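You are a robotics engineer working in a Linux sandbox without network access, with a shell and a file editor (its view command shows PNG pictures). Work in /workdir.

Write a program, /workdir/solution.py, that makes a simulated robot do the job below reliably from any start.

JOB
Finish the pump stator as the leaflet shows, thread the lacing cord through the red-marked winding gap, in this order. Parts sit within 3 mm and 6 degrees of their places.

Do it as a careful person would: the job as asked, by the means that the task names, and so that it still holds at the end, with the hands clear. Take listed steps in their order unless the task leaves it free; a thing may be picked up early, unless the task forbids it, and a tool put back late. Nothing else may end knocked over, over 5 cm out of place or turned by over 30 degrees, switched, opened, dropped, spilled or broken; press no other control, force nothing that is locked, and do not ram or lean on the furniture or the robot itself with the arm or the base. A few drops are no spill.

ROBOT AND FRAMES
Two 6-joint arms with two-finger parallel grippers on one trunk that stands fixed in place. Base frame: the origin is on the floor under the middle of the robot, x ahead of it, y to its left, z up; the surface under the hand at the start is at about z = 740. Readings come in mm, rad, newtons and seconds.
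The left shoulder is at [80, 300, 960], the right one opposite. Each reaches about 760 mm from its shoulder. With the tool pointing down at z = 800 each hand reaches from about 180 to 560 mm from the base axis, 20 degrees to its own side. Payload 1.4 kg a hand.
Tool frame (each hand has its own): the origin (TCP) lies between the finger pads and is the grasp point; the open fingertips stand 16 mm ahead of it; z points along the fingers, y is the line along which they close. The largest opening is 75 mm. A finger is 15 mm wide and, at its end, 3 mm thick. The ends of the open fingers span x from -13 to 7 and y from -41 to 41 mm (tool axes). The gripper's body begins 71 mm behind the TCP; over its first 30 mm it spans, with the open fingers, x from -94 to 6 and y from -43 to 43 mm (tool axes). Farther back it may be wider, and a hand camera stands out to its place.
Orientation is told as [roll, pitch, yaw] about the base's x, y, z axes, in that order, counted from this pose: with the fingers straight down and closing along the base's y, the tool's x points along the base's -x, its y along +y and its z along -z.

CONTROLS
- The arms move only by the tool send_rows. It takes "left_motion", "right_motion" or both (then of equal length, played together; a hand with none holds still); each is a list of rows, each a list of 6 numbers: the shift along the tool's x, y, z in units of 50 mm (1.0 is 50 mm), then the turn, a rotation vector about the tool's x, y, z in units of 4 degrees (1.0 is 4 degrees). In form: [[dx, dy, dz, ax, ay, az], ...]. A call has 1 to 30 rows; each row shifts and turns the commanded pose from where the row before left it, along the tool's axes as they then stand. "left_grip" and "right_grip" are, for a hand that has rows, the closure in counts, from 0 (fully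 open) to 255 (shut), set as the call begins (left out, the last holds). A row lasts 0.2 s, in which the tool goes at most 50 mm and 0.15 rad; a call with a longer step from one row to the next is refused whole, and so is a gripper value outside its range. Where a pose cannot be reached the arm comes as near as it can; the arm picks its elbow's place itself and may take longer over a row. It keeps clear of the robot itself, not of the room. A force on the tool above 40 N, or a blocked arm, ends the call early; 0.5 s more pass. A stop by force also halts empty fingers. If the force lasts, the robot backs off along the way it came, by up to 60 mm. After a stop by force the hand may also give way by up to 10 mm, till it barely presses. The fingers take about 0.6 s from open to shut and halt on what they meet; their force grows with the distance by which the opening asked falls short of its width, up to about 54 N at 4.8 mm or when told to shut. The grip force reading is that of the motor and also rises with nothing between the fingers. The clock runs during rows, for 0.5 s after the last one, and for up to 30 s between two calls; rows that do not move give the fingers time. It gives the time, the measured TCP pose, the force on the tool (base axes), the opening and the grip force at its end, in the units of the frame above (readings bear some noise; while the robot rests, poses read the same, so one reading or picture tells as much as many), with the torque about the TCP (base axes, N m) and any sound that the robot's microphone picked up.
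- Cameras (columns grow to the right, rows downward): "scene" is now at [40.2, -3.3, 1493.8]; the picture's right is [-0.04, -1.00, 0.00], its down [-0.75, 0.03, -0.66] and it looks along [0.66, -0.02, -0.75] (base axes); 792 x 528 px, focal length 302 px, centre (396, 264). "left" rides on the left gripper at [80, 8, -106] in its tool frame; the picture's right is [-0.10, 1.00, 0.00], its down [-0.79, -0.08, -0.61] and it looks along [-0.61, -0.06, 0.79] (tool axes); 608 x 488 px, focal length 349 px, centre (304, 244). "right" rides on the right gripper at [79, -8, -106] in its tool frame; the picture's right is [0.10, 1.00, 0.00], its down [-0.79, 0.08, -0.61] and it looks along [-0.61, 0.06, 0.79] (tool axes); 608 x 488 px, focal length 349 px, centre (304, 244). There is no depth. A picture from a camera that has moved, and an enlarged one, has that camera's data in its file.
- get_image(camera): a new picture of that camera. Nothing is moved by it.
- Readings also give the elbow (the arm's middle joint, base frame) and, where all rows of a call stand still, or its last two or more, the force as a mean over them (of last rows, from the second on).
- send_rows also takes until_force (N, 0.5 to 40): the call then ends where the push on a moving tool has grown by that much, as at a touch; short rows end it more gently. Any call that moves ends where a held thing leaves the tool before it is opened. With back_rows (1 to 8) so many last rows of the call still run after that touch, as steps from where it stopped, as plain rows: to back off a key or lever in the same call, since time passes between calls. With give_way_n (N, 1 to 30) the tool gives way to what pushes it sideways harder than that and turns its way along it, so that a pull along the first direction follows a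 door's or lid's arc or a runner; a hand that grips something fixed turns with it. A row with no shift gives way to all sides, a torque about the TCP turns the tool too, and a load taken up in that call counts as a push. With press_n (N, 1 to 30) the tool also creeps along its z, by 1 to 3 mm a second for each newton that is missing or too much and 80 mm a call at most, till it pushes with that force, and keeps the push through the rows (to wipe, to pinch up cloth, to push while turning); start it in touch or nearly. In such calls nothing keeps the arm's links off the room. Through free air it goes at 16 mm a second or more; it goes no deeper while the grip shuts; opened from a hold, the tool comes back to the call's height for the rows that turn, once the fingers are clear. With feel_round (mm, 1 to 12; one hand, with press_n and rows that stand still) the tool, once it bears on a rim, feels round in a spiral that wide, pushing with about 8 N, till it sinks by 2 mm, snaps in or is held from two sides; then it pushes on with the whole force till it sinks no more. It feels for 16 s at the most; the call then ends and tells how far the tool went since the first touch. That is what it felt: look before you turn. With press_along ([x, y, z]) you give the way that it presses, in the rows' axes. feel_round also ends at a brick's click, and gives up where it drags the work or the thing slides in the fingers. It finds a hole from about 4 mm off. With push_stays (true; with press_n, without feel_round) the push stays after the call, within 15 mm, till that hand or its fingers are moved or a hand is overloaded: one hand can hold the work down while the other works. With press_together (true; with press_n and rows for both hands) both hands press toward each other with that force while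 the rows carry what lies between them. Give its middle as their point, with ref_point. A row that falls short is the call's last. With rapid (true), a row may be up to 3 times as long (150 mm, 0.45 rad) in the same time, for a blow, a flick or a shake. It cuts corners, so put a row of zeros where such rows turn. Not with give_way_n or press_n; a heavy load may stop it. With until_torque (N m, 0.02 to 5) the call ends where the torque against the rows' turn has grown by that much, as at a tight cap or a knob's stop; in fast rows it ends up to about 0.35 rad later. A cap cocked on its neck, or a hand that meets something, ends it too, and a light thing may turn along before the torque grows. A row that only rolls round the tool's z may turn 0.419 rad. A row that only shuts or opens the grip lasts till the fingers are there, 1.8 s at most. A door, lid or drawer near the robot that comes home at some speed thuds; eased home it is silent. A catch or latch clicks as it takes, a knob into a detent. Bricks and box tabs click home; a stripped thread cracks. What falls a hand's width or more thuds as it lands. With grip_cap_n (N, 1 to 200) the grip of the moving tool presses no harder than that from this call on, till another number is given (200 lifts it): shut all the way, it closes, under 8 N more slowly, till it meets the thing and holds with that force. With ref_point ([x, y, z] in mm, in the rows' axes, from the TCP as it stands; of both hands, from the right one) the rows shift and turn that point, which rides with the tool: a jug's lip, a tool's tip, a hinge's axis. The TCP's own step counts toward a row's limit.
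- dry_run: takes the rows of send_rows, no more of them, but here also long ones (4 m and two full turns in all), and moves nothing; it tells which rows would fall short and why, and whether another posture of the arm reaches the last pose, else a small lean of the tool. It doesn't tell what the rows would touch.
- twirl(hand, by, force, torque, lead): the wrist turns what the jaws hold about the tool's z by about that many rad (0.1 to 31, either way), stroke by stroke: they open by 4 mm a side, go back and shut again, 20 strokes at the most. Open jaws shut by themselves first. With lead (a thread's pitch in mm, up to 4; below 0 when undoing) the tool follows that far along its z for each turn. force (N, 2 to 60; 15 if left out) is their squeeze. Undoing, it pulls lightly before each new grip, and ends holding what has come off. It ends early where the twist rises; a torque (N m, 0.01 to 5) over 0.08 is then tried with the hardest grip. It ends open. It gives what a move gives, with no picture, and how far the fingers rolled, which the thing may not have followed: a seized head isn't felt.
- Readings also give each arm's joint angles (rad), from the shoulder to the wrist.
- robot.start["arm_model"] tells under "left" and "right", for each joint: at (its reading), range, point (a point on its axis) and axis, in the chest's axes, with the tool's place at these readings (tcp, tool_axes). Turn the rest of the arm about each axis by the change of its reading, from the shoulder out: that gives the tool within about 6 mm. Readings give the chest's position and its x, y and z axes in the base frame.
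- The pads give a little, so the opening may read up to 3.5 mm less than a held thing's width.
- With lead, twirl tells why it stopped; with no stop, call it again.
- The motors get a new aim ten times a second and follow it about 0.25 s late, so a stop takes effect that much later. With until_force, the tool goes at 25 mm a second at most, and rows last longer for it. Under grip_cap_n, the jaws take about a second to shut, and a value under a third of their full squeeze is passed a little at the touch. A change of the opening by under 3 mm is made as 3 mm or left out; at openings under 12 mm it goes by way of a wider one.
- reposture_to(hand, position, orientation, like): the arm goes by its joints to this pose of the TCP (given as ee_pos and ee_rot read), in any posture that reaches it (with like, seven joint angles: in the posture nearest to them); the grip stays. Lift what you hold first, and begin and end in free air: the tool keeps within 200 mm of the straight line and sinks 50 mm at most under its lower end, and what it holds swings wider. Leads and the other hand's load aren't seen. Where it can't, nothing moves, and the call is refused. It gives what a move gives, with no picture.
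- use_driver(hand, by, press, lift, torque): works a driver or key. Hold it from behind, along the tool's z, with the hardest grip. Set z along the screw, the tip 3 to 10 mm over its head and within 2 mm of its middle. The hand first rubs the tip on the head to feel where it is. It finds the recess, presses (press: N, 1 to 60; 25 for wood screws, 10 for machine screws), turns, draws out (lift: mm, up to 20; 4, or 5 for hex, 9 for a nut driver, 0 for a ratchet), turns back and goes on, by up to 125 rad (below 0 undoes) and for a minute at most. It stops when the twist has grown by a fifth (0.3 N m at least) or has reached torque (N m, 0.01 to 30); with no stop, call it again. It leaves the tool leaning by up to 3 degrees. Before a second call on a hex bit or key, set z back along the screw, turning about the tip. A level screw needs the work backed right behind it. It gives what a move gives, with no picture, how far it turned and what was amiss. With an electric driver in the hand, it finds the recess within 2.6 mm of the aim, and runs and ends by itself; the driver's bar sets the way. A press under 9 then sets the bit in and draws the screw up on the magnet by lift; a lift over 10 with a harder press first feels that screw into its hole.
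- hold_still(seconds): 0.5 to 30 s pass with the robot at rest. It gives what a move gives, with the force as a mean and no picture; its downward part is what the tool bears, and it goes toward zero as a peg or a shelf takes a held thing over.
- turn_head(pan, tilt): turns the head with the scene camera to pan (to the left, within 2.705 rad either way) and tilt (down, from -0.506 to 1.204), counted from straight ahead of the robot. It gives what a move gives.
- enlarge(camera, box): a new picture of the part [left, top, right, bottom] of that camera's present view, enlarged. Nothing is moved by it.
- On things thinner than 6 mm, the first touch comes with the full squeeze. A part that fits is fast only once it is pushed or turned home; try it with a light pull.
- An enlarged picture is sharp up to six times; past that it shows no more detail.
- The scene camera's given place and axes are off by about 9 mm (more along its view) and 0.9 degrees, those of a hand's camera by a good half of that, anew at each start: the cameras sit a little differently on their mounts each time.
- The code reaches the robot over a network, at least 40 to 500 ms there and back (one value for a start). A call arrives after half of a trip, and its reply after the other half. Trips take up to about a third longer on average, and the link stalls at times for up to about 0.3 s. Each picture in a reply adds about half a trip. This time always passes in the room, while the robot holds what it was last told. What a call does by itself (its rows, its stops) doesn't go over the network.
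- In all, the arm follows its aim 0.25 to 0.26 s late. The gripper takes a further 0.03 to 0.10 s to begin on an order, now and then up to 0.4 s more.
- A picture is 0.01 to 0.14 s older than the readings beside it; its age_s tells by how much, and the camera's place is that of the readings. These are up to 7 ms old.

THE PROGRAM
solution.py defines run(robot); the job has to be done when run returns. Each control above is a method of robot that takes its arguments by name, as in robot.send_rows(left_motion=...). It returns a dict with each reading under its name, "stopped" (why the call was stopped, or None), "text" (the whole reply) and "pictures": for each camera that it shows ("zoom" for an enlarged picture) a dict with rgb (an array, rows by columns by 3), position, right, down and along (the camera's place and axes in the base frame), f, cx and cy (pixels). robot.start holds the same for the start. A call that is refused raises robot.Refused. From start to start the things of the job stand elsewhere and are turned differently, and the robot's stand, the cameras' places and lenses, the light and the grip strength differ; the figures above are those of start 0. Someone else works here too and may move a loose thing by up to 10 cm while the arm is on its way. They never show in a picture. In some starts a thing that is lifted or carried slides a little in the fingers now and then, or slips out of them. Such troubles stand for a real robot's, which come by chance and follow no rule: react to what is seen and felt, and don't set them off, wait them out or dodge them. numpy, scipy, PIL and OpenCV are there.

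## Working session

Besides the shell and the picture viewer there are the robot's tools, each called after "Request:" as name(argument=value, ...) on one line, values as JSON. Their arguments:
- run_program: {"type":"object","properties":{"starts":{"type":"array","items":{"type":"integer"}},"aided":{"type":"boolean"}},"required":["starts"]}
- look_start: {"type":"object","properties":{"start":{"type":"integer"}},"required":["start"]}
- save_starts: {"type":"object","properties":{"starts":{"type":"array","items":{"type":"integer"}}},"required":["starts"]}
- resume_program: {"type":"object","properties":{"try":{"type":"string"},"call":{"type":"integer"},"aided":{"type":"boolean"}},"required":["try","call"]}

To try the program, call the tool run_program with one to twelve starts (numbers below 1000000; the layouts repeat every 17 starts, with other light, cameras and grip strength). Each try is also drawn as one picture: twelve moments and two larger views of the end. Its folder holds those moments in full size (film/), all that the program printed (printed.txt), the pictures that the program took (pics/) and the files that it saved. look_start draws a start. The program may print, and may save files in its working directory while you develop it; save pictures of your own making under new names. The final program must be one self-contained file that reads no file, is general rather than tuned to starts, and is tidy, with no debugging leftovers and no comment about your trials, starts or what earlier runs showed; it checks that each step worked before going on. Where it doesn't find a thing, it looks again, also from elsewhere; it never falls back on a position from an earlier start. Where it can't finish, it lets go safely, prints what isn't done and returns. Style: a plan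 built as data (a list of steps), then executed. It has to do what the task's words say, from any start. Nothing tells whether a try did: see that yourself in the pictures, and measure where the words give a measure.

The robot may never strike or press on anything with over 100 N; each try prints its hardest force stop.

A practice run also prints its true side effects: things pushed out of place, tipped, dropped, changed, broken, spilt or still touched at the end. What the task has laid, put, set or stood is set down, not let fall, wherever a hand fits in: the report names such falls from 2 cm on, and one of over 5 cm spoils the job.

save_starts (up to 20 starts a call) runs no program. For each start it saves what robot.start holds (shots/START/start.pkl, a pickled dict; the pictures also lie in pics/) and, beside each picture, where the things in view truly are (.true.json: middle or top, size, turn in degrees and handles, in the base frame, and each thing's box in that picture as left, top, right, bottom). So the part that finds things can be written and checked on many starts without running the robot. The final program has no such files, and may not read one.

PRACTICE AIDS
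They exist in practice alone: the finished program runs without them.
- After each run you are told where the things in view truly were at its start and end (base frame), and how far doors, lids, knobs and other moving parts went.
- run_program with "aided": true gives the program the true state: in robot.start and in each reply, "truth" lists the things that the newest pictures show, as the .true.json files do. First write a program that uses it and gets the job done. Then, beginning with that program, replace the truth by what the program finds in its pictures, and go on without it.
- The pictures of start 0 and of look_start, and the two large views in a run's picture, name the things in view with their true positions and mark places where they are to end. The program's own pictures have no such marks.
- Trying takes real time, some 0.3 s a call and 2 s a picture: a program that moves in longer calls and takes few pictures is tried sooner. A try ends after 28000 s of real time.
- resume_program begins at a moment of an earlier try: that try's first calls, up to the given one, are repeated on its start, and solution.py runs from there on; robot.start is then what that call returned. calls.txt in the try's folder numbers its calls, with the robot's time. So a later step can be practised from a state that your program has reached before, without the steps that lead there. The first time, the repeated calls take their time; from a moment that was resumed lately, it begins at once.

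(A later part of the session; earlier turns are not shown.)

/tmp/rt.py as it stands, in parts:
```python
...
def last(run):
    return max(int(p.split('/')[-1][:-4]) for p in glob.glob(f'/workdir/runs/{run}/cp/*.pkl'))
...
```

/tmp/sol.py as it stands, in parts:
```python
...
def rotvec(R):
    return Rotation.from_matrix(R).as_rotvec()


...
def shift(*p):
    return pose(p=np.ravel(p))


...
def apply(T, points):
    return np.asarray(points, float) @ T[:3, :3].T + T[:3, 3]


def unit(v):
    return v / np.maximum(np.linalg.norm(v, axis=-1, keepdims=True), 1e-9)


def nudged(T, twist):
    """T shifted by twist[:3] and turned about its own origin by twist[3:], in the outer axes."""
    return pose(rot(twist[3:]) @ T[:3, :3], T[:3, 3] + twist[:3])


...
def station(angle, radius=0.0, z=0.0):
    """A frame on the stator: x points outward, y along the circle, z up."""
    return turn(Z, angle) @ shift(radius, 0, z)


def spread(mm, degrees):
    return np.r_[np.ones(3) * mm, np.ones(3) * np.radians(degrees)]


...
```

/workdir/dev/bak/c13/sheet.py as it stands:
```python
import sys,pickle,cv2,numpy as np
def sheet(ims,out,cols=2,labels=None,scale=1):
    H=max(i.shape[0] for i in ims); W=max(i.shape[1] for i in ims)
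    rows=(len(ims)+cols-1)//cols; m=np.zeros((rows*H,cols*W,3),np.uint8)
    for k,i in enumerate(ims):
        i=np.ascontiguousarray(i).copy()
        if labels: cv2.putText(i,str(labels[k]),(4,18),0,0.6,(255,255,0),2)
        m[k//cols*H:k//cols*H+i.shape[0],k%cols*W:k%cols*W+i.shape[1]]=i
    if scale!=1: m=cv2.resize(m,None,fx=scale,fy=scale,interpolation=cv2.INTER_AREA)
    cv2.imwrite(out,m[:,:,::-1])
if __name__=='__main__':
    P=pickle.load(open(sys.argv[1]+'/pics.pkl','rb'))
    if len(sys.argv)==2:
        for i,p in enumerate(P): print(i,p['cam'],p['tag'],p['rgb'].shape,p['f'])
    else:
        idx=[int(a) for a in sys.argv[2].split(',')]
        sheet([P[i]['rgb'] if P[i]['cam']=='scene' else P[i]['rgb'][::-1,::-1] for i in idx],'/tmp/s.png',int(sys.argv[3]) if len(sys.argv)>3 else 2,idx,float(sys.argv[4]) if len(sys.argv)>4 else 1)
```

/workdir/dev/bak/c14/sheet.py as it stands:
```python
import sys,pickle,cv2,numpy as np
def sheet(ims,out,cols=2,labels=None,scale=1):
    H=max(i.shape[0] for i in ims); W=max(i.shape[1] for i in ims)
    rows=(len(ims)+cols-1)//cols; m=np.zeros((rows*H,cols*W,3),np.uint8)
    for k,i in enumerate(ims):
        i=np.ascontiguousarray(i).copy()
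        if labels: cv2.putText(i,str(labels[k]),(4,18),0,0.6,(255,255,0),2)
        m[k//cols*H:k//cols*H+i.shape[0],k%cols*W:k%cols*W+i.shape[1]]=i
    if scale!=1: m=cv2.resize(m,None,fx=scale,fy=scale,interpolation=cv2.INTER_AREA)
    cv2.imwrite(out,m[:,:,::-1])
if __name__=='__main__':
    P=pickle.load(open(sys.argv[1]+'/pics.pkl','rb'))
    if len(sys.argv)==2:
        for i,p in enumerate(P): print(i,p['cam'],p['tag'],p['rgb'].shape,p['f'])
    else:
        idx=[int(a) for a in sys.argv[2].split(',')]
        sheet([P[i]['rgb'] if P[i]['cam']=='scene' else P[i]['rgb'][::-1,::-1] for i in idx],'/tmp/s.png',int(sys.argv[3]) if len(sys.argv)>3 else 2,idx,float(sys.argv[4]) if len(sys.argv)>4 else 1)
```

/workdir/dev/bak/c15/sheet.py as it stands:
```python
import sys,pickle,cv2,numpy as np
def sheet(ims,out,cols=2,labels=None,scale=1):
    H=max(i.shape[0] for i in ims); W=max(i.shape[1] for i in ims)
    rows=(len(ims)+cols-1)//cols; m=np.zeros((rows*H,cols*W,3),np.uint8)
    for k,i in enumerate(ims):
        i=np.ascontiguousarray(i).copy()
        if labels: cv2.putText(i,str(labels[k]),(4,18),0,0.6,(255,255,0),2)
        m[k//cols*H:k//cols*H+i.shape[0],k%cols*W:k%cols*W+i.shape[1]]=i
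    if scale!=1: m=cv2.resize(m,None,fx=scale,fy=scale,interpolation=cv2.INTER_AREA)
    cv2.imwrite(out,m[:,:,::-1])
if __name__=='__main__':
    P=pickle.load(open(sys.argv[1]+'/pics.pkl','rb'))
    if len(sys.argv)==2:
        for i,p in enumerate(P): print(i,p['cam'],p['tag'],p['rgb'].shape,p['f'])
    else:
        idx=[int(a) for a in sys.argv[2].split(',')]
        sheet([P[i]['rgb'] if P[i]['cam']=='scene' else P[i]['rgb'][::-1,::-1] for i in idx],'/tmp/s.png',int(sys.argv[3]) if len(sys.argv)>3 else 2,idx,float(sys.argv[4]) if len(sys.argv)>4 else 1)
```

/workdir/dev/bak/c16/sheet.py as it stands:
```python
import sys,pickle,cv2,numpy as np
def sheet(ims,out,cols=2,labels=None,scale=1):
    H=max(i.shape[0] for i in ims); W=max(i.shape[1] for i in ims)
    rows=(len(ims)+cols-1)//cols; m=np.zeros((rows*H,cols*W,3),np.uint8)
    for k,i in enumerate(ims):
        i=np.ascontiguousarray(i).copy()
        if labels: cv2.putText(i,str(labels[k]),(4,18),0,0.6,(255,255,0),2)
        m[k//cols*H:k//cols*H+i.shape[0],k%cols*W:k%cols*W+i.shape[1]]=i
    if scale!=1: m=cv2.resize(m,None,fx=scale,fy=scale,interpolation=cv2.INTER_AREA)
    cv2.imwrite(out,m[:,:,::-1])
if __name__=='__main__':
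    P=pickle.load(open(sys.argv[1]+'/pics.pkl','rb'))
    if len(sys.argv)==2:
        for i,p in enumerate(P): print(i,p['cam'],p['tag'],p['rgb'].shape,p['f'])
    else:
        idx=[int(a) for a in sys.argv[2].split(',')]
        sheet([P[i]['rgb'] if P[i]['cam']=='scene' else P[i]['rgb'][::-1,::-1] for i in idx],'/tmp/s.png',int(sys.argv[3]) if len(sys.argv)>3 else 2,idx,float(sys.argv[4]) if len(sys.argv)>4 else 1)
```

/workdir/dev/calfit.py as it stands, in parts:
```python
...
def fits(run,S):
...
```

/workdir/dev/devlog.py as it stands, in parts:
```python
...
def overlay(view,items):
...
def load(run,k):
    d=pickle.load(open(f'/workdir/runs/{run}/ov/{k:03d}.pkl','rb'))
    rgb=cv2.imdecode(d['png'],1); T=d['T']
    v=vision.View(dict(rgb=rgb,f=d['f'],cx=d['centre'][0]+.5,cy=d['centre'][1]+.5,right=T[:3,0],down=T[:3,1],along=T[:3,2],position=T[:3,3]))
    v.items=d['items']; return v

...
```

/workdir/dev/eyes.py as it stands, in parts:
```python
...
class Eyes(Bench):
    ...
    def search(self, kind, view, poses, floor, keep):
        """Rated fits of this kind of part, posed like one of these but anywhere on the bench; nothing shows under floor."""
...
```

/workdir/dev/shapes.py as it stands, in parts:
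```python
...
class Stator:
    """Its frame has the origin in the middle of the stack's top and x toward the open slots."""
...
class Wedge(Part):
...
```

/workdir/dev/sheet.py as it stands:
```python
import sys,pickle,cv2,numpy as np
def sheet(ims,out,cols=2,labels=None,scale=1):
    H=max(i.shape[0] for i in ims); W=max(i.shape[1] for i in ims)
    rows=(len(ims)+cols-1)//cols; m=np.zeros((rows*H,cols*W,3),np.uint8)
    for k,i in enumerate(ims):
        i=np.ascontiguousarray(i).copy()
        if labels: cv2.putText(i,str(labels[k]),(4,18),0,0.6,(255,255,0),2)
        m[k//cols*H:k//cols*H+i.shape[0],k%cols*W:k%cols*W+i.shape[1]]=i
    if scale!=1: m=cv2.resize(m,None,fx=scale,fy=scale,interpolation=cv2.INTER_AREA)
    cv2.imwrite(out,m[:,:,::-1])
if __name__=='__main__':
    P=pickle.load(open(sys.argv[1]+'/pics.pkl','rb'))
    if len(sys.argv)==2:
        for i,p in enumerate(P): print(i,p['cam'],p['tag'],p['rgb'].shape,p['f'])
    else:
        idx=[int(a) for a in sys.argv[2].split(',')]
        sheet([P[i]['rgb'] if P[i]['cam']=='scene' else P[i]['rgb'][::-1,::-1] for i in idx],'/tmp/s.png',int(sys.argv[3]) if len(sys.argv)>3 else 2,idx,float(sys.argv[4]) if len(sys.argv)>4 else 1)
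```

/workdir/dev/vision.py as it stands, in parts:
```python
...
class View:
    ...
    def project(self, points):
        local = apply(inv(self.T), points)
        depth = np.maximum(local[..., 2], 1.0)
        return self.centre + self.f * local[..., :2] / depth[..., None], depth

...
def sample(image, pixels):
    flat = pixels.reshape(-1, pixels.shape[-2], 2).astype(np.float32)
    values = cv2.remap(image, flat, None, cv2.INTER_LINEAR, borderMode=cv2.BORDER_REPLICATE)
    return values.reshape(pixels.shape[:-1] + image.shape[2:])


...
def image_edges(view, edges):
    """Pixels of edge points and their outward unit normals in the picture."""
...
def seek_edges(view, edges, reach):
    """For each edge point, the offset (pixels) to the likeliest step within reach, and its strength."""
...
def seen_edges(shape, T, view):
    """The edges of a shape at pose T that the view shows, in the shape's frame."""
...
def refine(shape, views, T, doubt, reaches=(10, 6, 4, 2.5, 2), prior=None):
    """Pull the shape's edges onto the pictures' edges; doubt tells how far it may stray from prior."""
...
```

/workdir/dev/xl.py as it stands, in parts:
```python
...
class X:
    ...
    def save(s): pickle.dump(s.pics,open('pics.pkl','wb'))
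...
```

View /tmp/s.png

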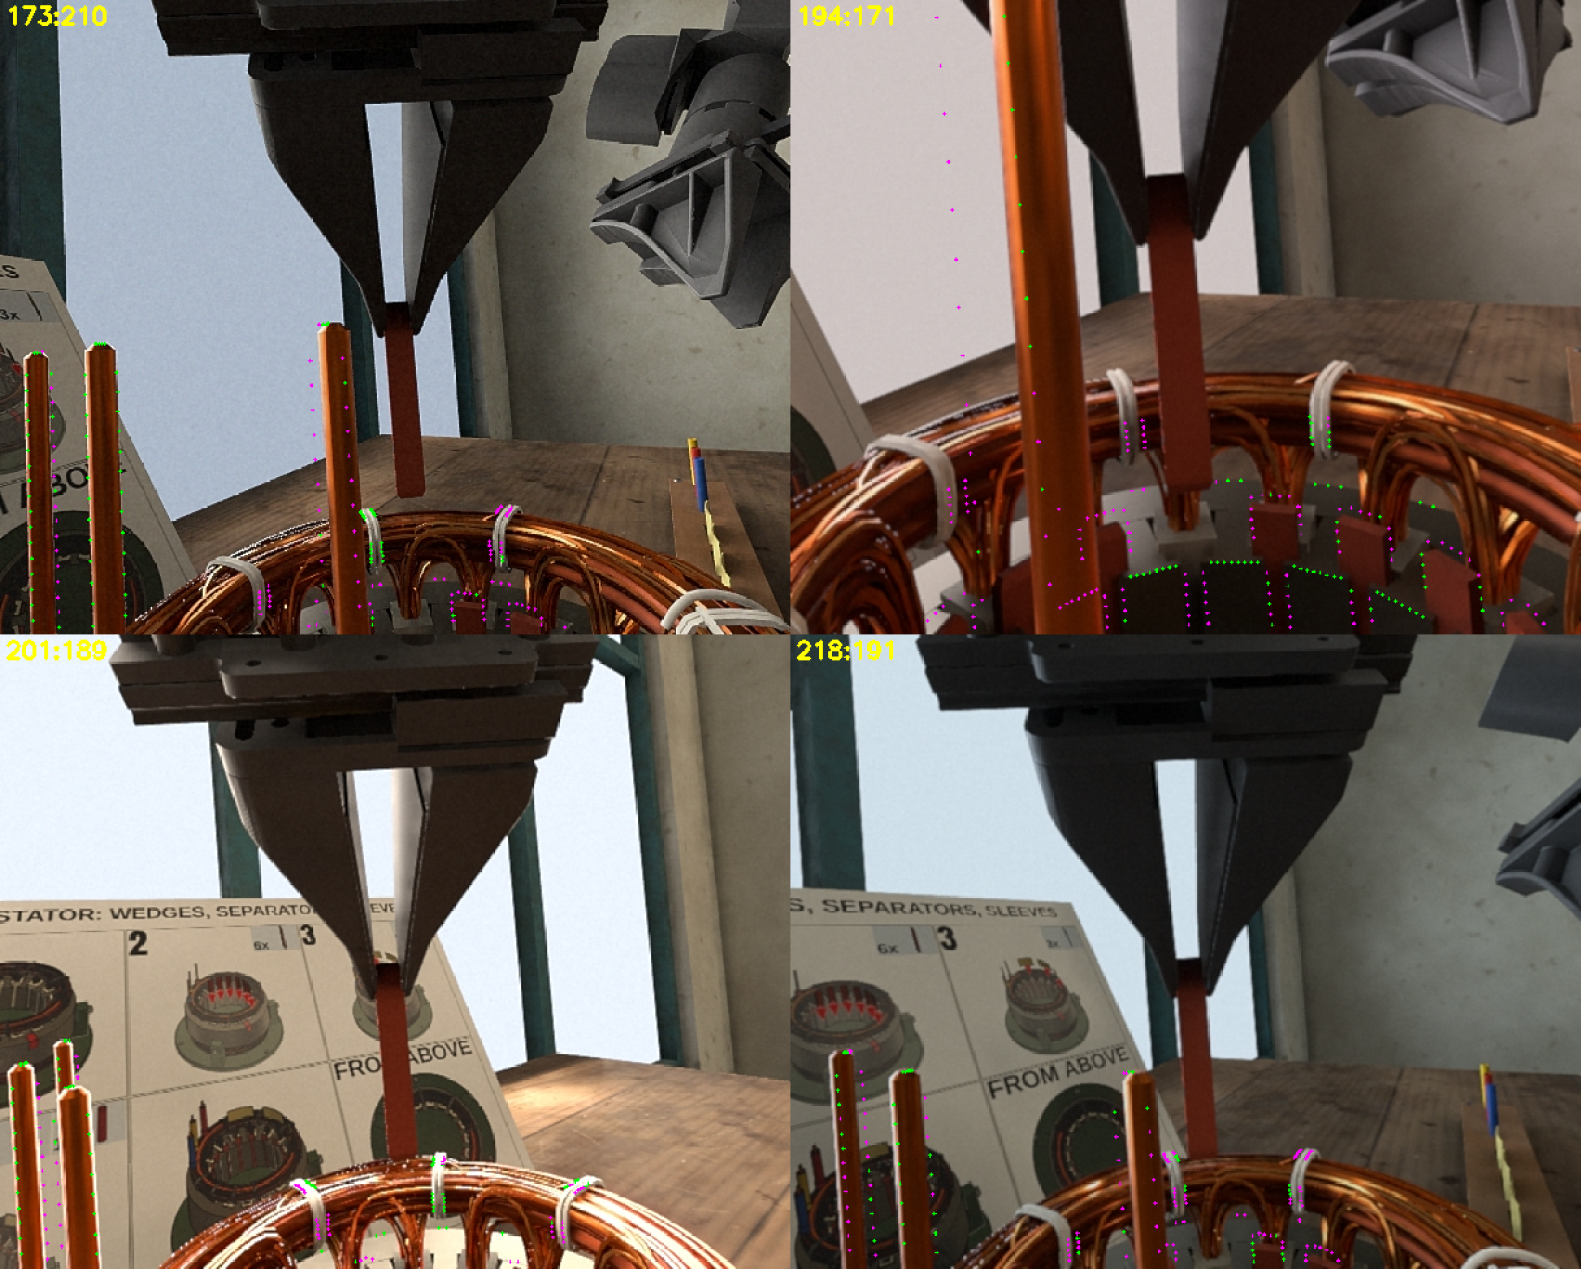

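```bash
cd /workdir/dev; cat > t_.py <<'EOF'
from ownfit import *
C,O=pickle.load(open('/tmp/own.pkl','rb'))
for c in C:
    if c['lift']<25: continue
    v=devlog.load(c['run'],c['held']); Tw=v.items[0][1]; centre=apply(Tw,Z*31); R=station(c['angle'])[:3,:3].T
    fit=refine(Wedge(Tw),[v],Tw,spread(30,.3),(5,4,2.5,2,2))
    d=R@(apply(fit.T,Z*31)-centre)
    print(c['run'][9:],c['step'],'err',c['err'],'free',d.round(1),'share %.2f %.2f'%(fit.share,fit.ends),'dist %.1f'%np.linalg.norm(centre-v.T[:3,3]),'lean %.1f'%np.degrees((R@Tw[:3,2])[0]),'elev %.0f'%np.degrees(np.arcsin(-unit(centre-v.T[:3,3])[2])),'f %.0f'%v.f)
EOF
./py t_.py | awk '$2>=7' | head -44; grep -n "=====\| held \|closing\|closed\| look " ../runs/070_start342/log.txt | sed -n '/===== 9/,/===== 10/p' | cut -c1-170
```

```text
173 7 err [ 0.74 -0.2   0.13] free [-0.1 -0.   0. ] share 0.88 0.79 dist 152.3 lean 0.4 elev 7 f 361
173 8 err [0.93 0.09 0.53] free [-0.3  0.   0.1] share 0.85 0.85 dist 151.4 lean 0.6 elev 7 f 358
173 9 err [ 0.34 -0.69  0.13] free [-0.2  0.   0.1] share 0.93 0.88 dist 152.8 lean 0.4 elev 10 f 367
173 10 err [ 4.25  0.02 -1.28] free [-0.1 -0.   0. ] share 0.90 0.88 dist 151.2 lean 0.1 elev 7 f 355
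194 7 err [ 1.34  0.19 -0.38] free [-0.1 -0.   0. ] share 0.93 0.84 dist 138.4 lean 0.4 elev 14 f 349
194 8 err [ 1.16 -0.49  0.62] free [-0.3  0.   0.1] share 0.86 0.85 dist 137.3 lean 1.6 elev 14 f 349
194 9 err [ 3.5   0.07 -0.51] free [ 3.3 -0.3 -0.1] share 0.80 0.51 dist 139.2 lean -0.4 elev 14 f 349
194 10 err [ 5.12 -1.14 -3.68] free [-0.1  0.   0. ] share 0.93 0.87 dist 139.1 lean -0.0 elev 14 f 349
201 7 err [ 1.33 -0.26  0.42] free [ 0. -0. -0.] share 0.92 0.88 dist 146.3 lean 0.7 elev 7 f 349
201 8 err [ 0.97 -0.34  0.56] free [ 0. -0. -0.] share 0.84 0.84 dist 151.2 lean -0.0 elev 12 f 360
201 9 err [ 4.79 -0.38 -2.96] free [ 0.3 -0.  -0.1] share 0.91 0.76 dist 149.0 lean -0.2 elev 12 f 351
201 10 err [ 0.94  0.21 -0.83] free [ 0.1 -0.  -0. ] share 0.90 0.87 dist 148.0 lean 0.1 elev 10 f 349
218 7 err [ 0.87 -0.06  0.19] free [ 0.2 -0.  -0. ] share 0.90 0.87 dist 144.0 lean -1.2 elev 6 f 349
218 8 err [ 1.35 -0.35  0.89] free [ 0.1 -0.   0. ] share 0.79 0.81 dist 146.8 lean -0.3 elev 13 f 349
218 9 err [ 4.93 -0.49 -2.44] free [-0.4 -0.   0.1] share 0.84 0.73 dist 145.9 lean 0.9 elev 13 f 349
218 10 err [ 5.32 -0.42 -1.76] free [-0.1 -0.   0. ] share 0.85 0.84 dist 145.8 lean 0.7 elev 12 f 349
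228 7 err [ 1.58  0.36 -0.71] free [-0.2 -0.   0.1] share 0.89 0.87 dist 146.5 lean 0.9 elev 12 f 349
228 8 err [ 1.65 -0.19 -0.  ] free [ 0.3 -0.1  0. ] share 0.90 0.78 dist 145.8 lean -0.3 elev 12 f 349
228 9 err [ 3.18 -1.02 -2.4 ] free [ 2.1 -0.1 -0. ] share 0.86 0.65 dist 145.7 lean -0.4 elev 12 f 349
228 10 err [ 1.02 -0.16 -0.15] free [ 0.2 -0.  -0. ] share 0.87 0.77 dist 145.9 lean -0.1 elev 12 f 349
340 7 err [-0.07 -0.3  -0.48] free [-0.3  0.   0. ] share 0.82 0.70 dist 153.3 lean 1.1 elev 13 f 366
340 8 err [ 1.57 -0.55  0.05] free [ 0.4  0.  -0.1] share 0.88 0.89 dist 154.9 lean -0.5 elev 14 f 364
340 9 err [ 4.89 -1.03 -2.54] free [ 0.4  0.  -0.1] share 0.88 0.88 dist 154.0 lean -0.9 elev 14 f 361
340 10 err [ 4.43 -0.98 -2.45] free [0. 0. 0.] share 0.95 0.90 dist 151.8 lean -0.3 elev 14 f 354
340 10 err [ 2.28  0.44 -1.67] free [ 0.4 -0.  -0.1] share 0.95 0.87 dist 150.0 lean -3.1 elev 14 f 349
342 7 err [2.23 0.   0.24] free [ 0.3 -0.  -0.1] share 0.89 0.83 dist 150.5 lean -0.4 elev 14 f 355
342 8 err [ 2.39 -0.21  0.  ] free [ 0.3 -0.  -0.1] share 0.93 0.85 dist 150.5 lean -1.0 elev 14 f 352
342 9 err [ 6.35 -0.64 -1.49] free [ 0.1 -0.  -0. ] share 0.91 0.78 dist 150.2 lean 0.9 elev 15 f 354
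342 10 err [ 4.28 -0.23 -2.04] free [-0.4  0.   0.1] share 0.84 0.80 dist 150.1 lean 2.0 elev 15 f 356
346 7 err [ 0.52 -0.14  0.38] free [ 0.2  0.  -0. ] share 0.91 0.89 dist 145.8 lean -0.7 elev 12 f 349
346 8 err [ 0.64 -0.49 -0.45] free [-0.  0.  0.] share 0.92 0.85 dist 144.7 lean 0.6 elev 12 f 349
346 9 err [ 4.69  0.2  -2.59] free [ 0.  0. -0.] share 0.86 0.73 dist 145.3 lean 0.2 elev 11 f 349
346 10 err [ 1.32  0.5  -0.66] free [-0.1  0.   0. ] share 0.90 0.89 dist 145.1 lean 0.3 elev 12 f 349
350 7 err [ 1.46 -0.21 -0.91] free [0. 0. 0.] share 0.90 0.87 dist 137.7 lean 0.4 elev 12 f 349
350 8 err [ 1.38 -0.27  0.11] free [-0. -0.  0.] share 0.93 0.84 dist 149.1 lean -0.4 elev 12 f 350
350 9 err [ 2.75 -0.15 -0.64] free [-0.2  0.   0. ] share 0.88 0.83 dist 149.9 lean 0.3 elev 12 f 354
350 10 err [ 6.68 -0.47 -2.75] free [ 0.1  0.  -0. ] share 0.90 0.86 dist 151.1 lean -0.1 elev 12 f 359
373 7 err [ 1.1  -0.11  0.46] free [-2.3  0.2  0. ] share 0.93 0.80 dist 145.2 lean 0.6 elev 11 f 349
373 8 err [1.16 0.75 0.02] free [ 0.2 -0.  -0. ] share 0.85 0.73 dist 146.6 lean -0.5 elev 11 f 349
373 9 err [ 4.39 -0.93 -1.85] free [-0.1  0.   0. ] share 0.83 0.81 dist 145.3 lean 1.4 elev 12 f 350
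373 10 err [ 1.29 -0.22 -0.08] free [ 0. -0.  0.] share 0.93 0.86 dist 145.0 lean 0.3 elev 11 f 349
427:  453 c214 t364 ===== 9 slot wedge at -33.75 degrees cpu 77 MB 158 
433:  461 c216 t372 look left slot wedge 0.90 76 [ 0.44  1.57 -2.35  1.07 -1.26  0.32] [2.3  1.97 1.02] [ov132]
436:  463 c218 t375 look left slot wedge 1.00 81 [ 2.32 -1.94  0.18  0.12  0.04 -1.53] [1.53 0.22 0.21] [ov133]
439:  465 c221 t379 look left slot wedge 1.00 81 [ 1.19 -0.82  1.57 -0.   -0.04 -0.77] [1.46 0.23 0.14] [ov134]
442:  467 c223 t382 closing False [-0.92 -0.09 -0.1  -0.26  0.09 -0.11] 
443:  468 c224 t384 closed 7.80 [-0.45 -0.28  0.12 -0.04  0.15  0.07] [-1.33  0.06  0.86] 
444:  472 c226 t386 held slot wedge 1.00 0.86 113 [-2.2   0.5   0.05  0.46  1.6  -0.29] [ov135]
457:  499 c232 t401 held slot wedge 1.00 0.81 113 [-0.61  0.07 -0.2   0.1   0.51 -0.16] [ov139]
468:  507 c238 t409 held slot wedge 0.89 0.72 101 [-1.61 -0.04 -0.03 -0.01  1.24 -0.19] [ov143]
479:  516 c243 t415 held slot wedge 0.84 0.87 95 [-2.02  0.15 -0.    0.2   1.44 -0.19] [ov147]
493:  527 c250 t422 held slot wedge 0.76 0.82 65 [ 0.36  0.05 -0.05  0.1  -0.2  -0.1 ] [ov151]
507:  537 c256 t428 held slot wedge 0.73 0.79 46 [ 0.17  0.08 -0.02  0.1  -0.12 -0.05] [ov155]
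519:  543 c260 t435 ===== 10 slot wedge at -56.25 degrees cpu 91 MB 158 
```

```bash
cd /workdir/dev; cat > t_.py <<'EOF'
from ownfit import *
C,O=pickle.load(open('/tmp/own.pkl','rb'))
import collections
res=collections.defaultdict(list)
for c in C:
    if c['lift']<25: continue
    v=devlog.load(c['run'],c['held']); g=v.plain.mean(2)
    e=cv2.Canny(v.rgb,60,160); L=cv2.HoughLinesP(e,1,np.pi/720,90,minLineLength=170,maxLineGap=12)
    if L is None: continue
    for x0,y0,x1,y1 in L.reshape(-1,4):
        a,b=np.array([x0,y0.item()*1.]),np.array([x1,y1.item()*1.]); d=unit(b-a); n=np.array([d[1],-d[0]])
        t=np.arange(4,np.linalg.norm(b-a)-4,2.); o=np.arange(-4,4.01,.25)
        P=sample(g,a+t[:,None,None]*d+o[None,:,None]*n); G=np.abs(np.diff(P,axis=1))**2
        off=(G*(o[:-1]+.125)).sum(1)/G.sum(1)
        p=(a+t[:,None]*d-v.centre)/v.f; reg=(p@n)*(p**2).sum(1)*v.f
        A=np.c_[np.ones_like(t),t,reg]; w=np.ones_like(t)
        for _ in range(5):
            k=np.linalg.lstsq(A*w[:,None],off*w,rcond=None)[0]; r=off-A@k; w=1/(1+(r/.2)**2)
        sd=np.sqrt(np.linalg.inv(A.T@A)[2,2])*r.std()
        if r.std()<.15 and sd<.003: res[c['run']].append(round(k[2],3))
for r in res: print(r,len(res[r]),np.percentile(res[r],[10,50,90]).round(3))
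EOF
./py t_.py
```

```text
070_start173 1 [0. 0. 0.]
070_start194 9 [-0.  0.  0.]
070_start201 8 [-0.  0.  0.]
070_start218 7 [-0.    0.    0.01]
070_start228 6 [-0.  0.  0.]
070_start340 6 [-0.    0.    0.01]
070_start342 4 [-0.  0.  0.]
070_start346 3 [0. 0. 0.]
070_start350 6 [-0.  0.  0.]
070_start373 8 [ 0. -0.  0.]
```

```bash
cd /workdir/dev; cat > t_.py <<'EOF'
from ownfit import *
from sheet import sheet
C,O=pickle.load(open('/tmp/own.pkl','rb'))
pick=[c for c in C if c['err'][0]>4.0]
ims=[];lab=[]
for c in [pick[i] for i in map(int,sys.argv[1:])]:
    v=devlog.load(c['run'],c['held']); Tw=v.items[0][1]; centre=apply(Tw,Z*31)
    s=Stator(); s.wedged|={a for a in s.OPEN_SLOTS if a>c['angle']}
    R=station(c['angle'])[:3,:3]
    rng=np.random.default_rng(0); fits=[]
    for i in range(40):
        G=nudged(shift(centre-Z*45),np.r_[unit(centre-Z*45-v.T[:3,3])*rng.uniform(-2,8),rng.normal(0,.02,3)])@shift(Z*45-centre)
        fits.append(refine(s,[v],G,spread(5,2),(10,6,4,2.5,2)))
    fits.sort(key=lambda f:-f.merit); print(c['run'],c['held'],c['err'])
    for fit in fits[:3]: print('  %.2f %.2f'%(fit.share,fit.merit),c['err']+R.T@(apply(inv(fit.T),centre)-centre),np.degrees(R.T@rotvec(fit.T[:3,:3])))
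    ims.append(devlog.overlay(v,[(s,fits[0].T)])[220:]); lab.append(c['run'][9:]+':'+str(c['held']))
sheet(ims,'/tmp/s.png',1,lab,2.2)
EOF
./py t_.py 2 6 4
```

```text
070_start173 210 [ 4.25  0.02 -1.28]
  0.73 0.68 [ 4.29  0.08 -1.37] [ 0.05  0.02 -0.04]
  0.73 0.64 [1.43 0.55 0.2 ] [-0.07  0.1   0.71]
  0.73 0.63 [1.43 0.54 0.21] [-0.08  0.11  0.71]
070_start201 189 [ 4.79 -0.38 -2.96]
  0.88 0.73 [ 4.88 -0.7  -2.91] [-0.38  0.15 -0.96]
  0.75 0.63 [ 4.07 -0.56 -2.3 ] [-0.45  0.06 -1.27]
  0.70 0.63 [ 5.86 -0.41 -3.51] [ 0.01 -0.36 -2.06]
070_start194 171 [ 4.32 -1.09 -2.52]
  0.54 0.48 [ 1.54 -0.42 -0.81] [ 0.56 -0.3   1.32]
  0.52 0.47 [ 0.47 -0.06 -0.28] [ 0.63 -0.08  1.09]
  0.52 0.46 [ 0.86  0.38 -0.28] [ 1.2  -0.64  2.18]
```

View /tmp/s.png

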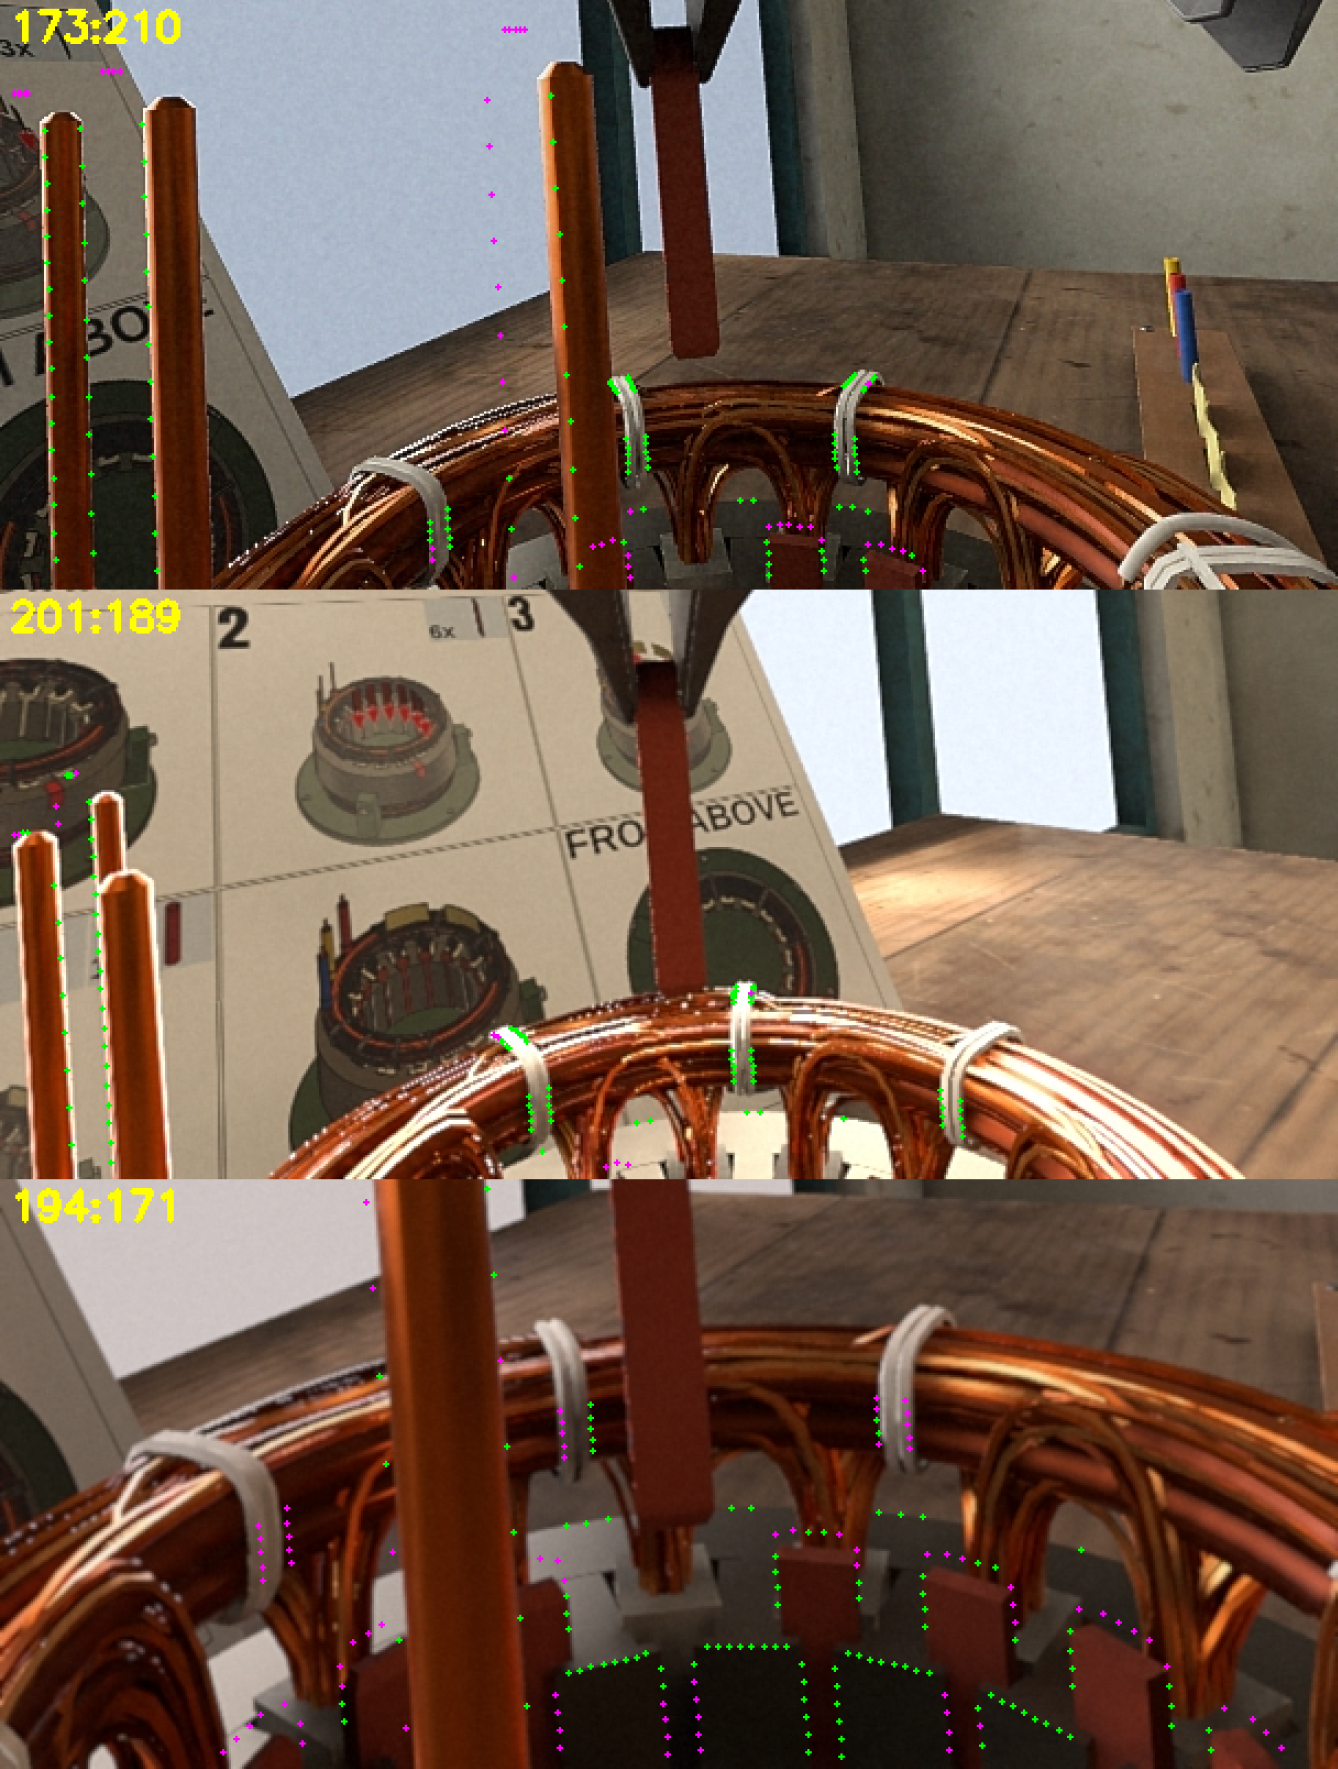

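```bash
cd /workdir/dev; cat > bundle.py <<'EOF'
"""offsets of single stator features, with poses fitted on teeth, rim and mark"""
from ownfit import *
import collections
def views(n):
  for f in sorted(glob.glob(f'/workdir/runs/{n}_*/log.txt')):
    run=f.split('/')[-2]; angle=90; last={}
    for l in open(f):
        m=re.search(r'===== (\d+) .*at (\S+) deg',l)
        if m: angle=float(m[2])
        m=re.search(r' stator (left|right) (\S+) (\d+).*\[ov(\d+)\]',l)
        if m and int(m[3])>150 and float(m[2])>.5:
            key=(m[1],angle); last[key]=last.get(key,0)+1
            if last[key]<=2 or angle==90: yield run,int(m[4]),angle
class NoTies(Stator): TIES=()
def work(a):
    run,k,angle=a; v=devlog.load(run,k); s=NoTies(); s.wedged|={x for x in s.OPEN_SLOTS if x>angle}
    fit=refine(s,[v],v.items[0][1],spread(3,1),(6,4,2.5,2,2)); v.T=inv(fit.T)@v.T; eye=v.T[:3,3]
    full=Stator(); full.wedged=s.wedged; E=seen_edges(full,HERE,v); px,n,depth=image_edges(v,E)
    off,st=seek_edges(v,E,2.5*v.f/depth.mean())
    P=E[:,:3]; ang=np.degrees(np.arctan2(P[:,1],P[:,0])); rad=unit(P*(1,1,0)); tan=np.cross(Z,rad)
    J=np.stack([((v.project(P+0.1*d)[0]-px)*n).sum(1)*10*depth/v.f for d in (rad,tan,Z)],1)
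    return np.c_[np.hypot(P[:,0],P[:,1]),ang,P[:,2],E[:,5],(E[:,6:9]*tan).sum(1),E[:,9],off*depth/v.f,st,J,np.full(len(E),int(run[9:]))]
if __name__=='__main__':
    V=list(views('070')); print(len(V))
    with mp.Pool(2) as p: np.save('/tmp/bundle.npy',np.vstack(p.map(work,V)))
EOF
time ./py bundle.py; cat > t_.py <<'EOF'
import numpy as np
np.set_printoptions(precision=2,suppress=True)
B=np.load('/tmp/bundle.npy'); r,a,z,up,side,cue,off,st=B[:,:8].T; J=B[:,8:11]; run=B[:,11]
def fit(name,k,cols):
    k=k&(st>.25); A=np.c_[J,J[:,1]*np.sign(side)][k][:,cols]; y=off[k]
    if k.sum()<20: return
    best=None
    for x in np.random.default_rng(0).normal(0,1,(30,len(cols))):
        for s in (.6,.4,.3,.2,.2,.2):
            w=1/(1+((y-A@x)/s)**2); x=np.linalg.lstsq(A*w[:,None],y*w,rcond=None)[0]
        m=(abs(y-A@x)<.25).mean()
        if best is None or m>best[0]: best=m,x
    print(name,k.sum(),dict(zip([('r','t','z','w')[c] for c in cols],best[1].round(2).tolist())),'inl %.2f (was %.2f)'%(best[0],(abs(y)<.25).mean()))
tie=(abs(cue+.6)<.01)&(z>15)
for t in (45, 0, -45, -90, 135, 157.5, 180, -157.5):
    near=abs((a-t+180)%360-180)<6
    fit(f'tie {t} inner',tie&near&(r<50),[0,1,3]); fit(f'tie {t} outer',tie&near&(r>70),[0,1,3]); fit(f'tie {t} top',tie&near&(z>31),[1,2,3])
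wd=(abs(cue-1.3)<.01)&(z>1)&(r<48)
for nm,k in (('old',abs(a)>67),('new',abs(a)<67)):
    fit('wedge top '+nm,wd&k&(z>10.9),[2]); fit('wedge sides '+nm,wd&k&(abs(up)>.9)&(z<8),[0,1,3])
fit('tooth top',(abs(cue+.6)<.01)&(abs(z)<.1),[0,2]); fit('tooth sides',abs(cue+1.6)<.01,[0,1,3])
fit('rim',(cue==0)&(abs(z)<.1),[0,2]); fit('lead top',(z>92.9),[2]); fit('lead',(cue==0)&(z>40)&(z<92),[0,1])
EOF
./py t_.py
```

```text
291
tie 45 inner 2025 {'r': 1.71, 't': 0.06, 'w': 0.15} inl 0.73 (was 0.21)
tie 45 top 1920 {'t': -0.47, 'z': -0.19, 'w': 0.27} inl 0.62 (was 0.23)
tie 0 inner 1796 {'r': 1.5, 't': -0.01, 'w': 0.09} inl 0.65 (was 0.16)
tie 0 top 1382 {'t': -0.31, 'z': -0.19, 'w': 0.31} inl 0.57 (was 0.32)
tie -45 inner 1191 {'r': 2.0, 't': 0.13, 'w': 0.12} inl 0.71 (was 0.23)
tie -45 outer 60 {'r': 0.96, 't': -0.33, 'w': 1.1} inl 0.55 (was 0.27)
tie -45 top 1226 {'t': -0.25, 'z': -0.3, 'w': 0.29} inl 0.63 (was 0.35)
tie -90 inner 638 {'r': 1.12, 't': -0.03, 'w': -0.01} inl 0.71 (was 0.06)
tie -90 outer 726 {'r': -0.02, 't': 0.31, 'w': 0.96} inl 0.55 (was 0.06)
tie -90 top 1792 {'t': -0.13, 'z': -0.28, 'w': 0.13} inl 0.74 (was 0.46)
tie 135 inner 338 {'r': 1.67, 't': 0.02, 'w': 0.35} inl 0.76 (was 0.01)
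tie 135 outer 250 {'r': -0.13, 't': 0.0, 'w': 1.03} inl 0.55 (was 0.00)
tie 135 top 1106 {'t': -0.48, 'z': -0.08, 'w': 0.23} inl 0.63 (was 0.26)
tie 157.5 outer 237 {'r': -0.26, 't': 0.04, 'w': 1.03} inl 0.43 (was 0.03)
tie 157.5 top 1114 {'t': -0.46, 'z': 0.2, 'w': 0.1} inl 0.55 (was 0.27)
tie 180 outer 98 {'r': 1.51, 't': 0.73, 'w': -0.17} inl 0.34 (was 0.06)
tie 180 top 1048 {'t': -0.52, 'z': -0.11, 'w': 0.36} inl 0.55 (was 0.26)
tie -157.5 outer 333 {'r': 0.05, 't': 0.87, 'w': 0.09} inl 0.47 (was 0.02)
tie -157.5 top 1311 {'t': -0.5, 'z': -0.1, 'w': 0.17} inl 0.56 (was 0.25)
wedge top old 4443 {'z': -1.78} inl 0.59 (was 0.14)
wedge sides old 4764 {'r': 0.13, 't': 0.07, 'w': -0.02} inl 0.82 (was 0.74)
wedge top new 1822 {'z': -2.35} inl 0.51 (was 0.03)
wedge sides new 2443 {'r': 0.32, 't': 0.02, 'w': 0.02} inl 0.49 (was 0.44)
tooth top 13335 {'r': 0.01, 'z': -0.0} inl 0.91 (was 0.91)
tooth sides 26370 {'r': -0.05, 't': 0.01, 'w': -0.04} inl 0.34 (was 0.33)
rim 4101 {'r': -0.02, 'z': 0.04} inl 0.84 (was 0.83)
lead top 2316 {'z': -0.07} inl 0.67 (was 0.64)
lead 27846 {'r': -0.01, 't': -0.02} inl 0.60 (was 0.60)
real	0m18.588s
user	0m34.913s
sys	0m1.257s
```

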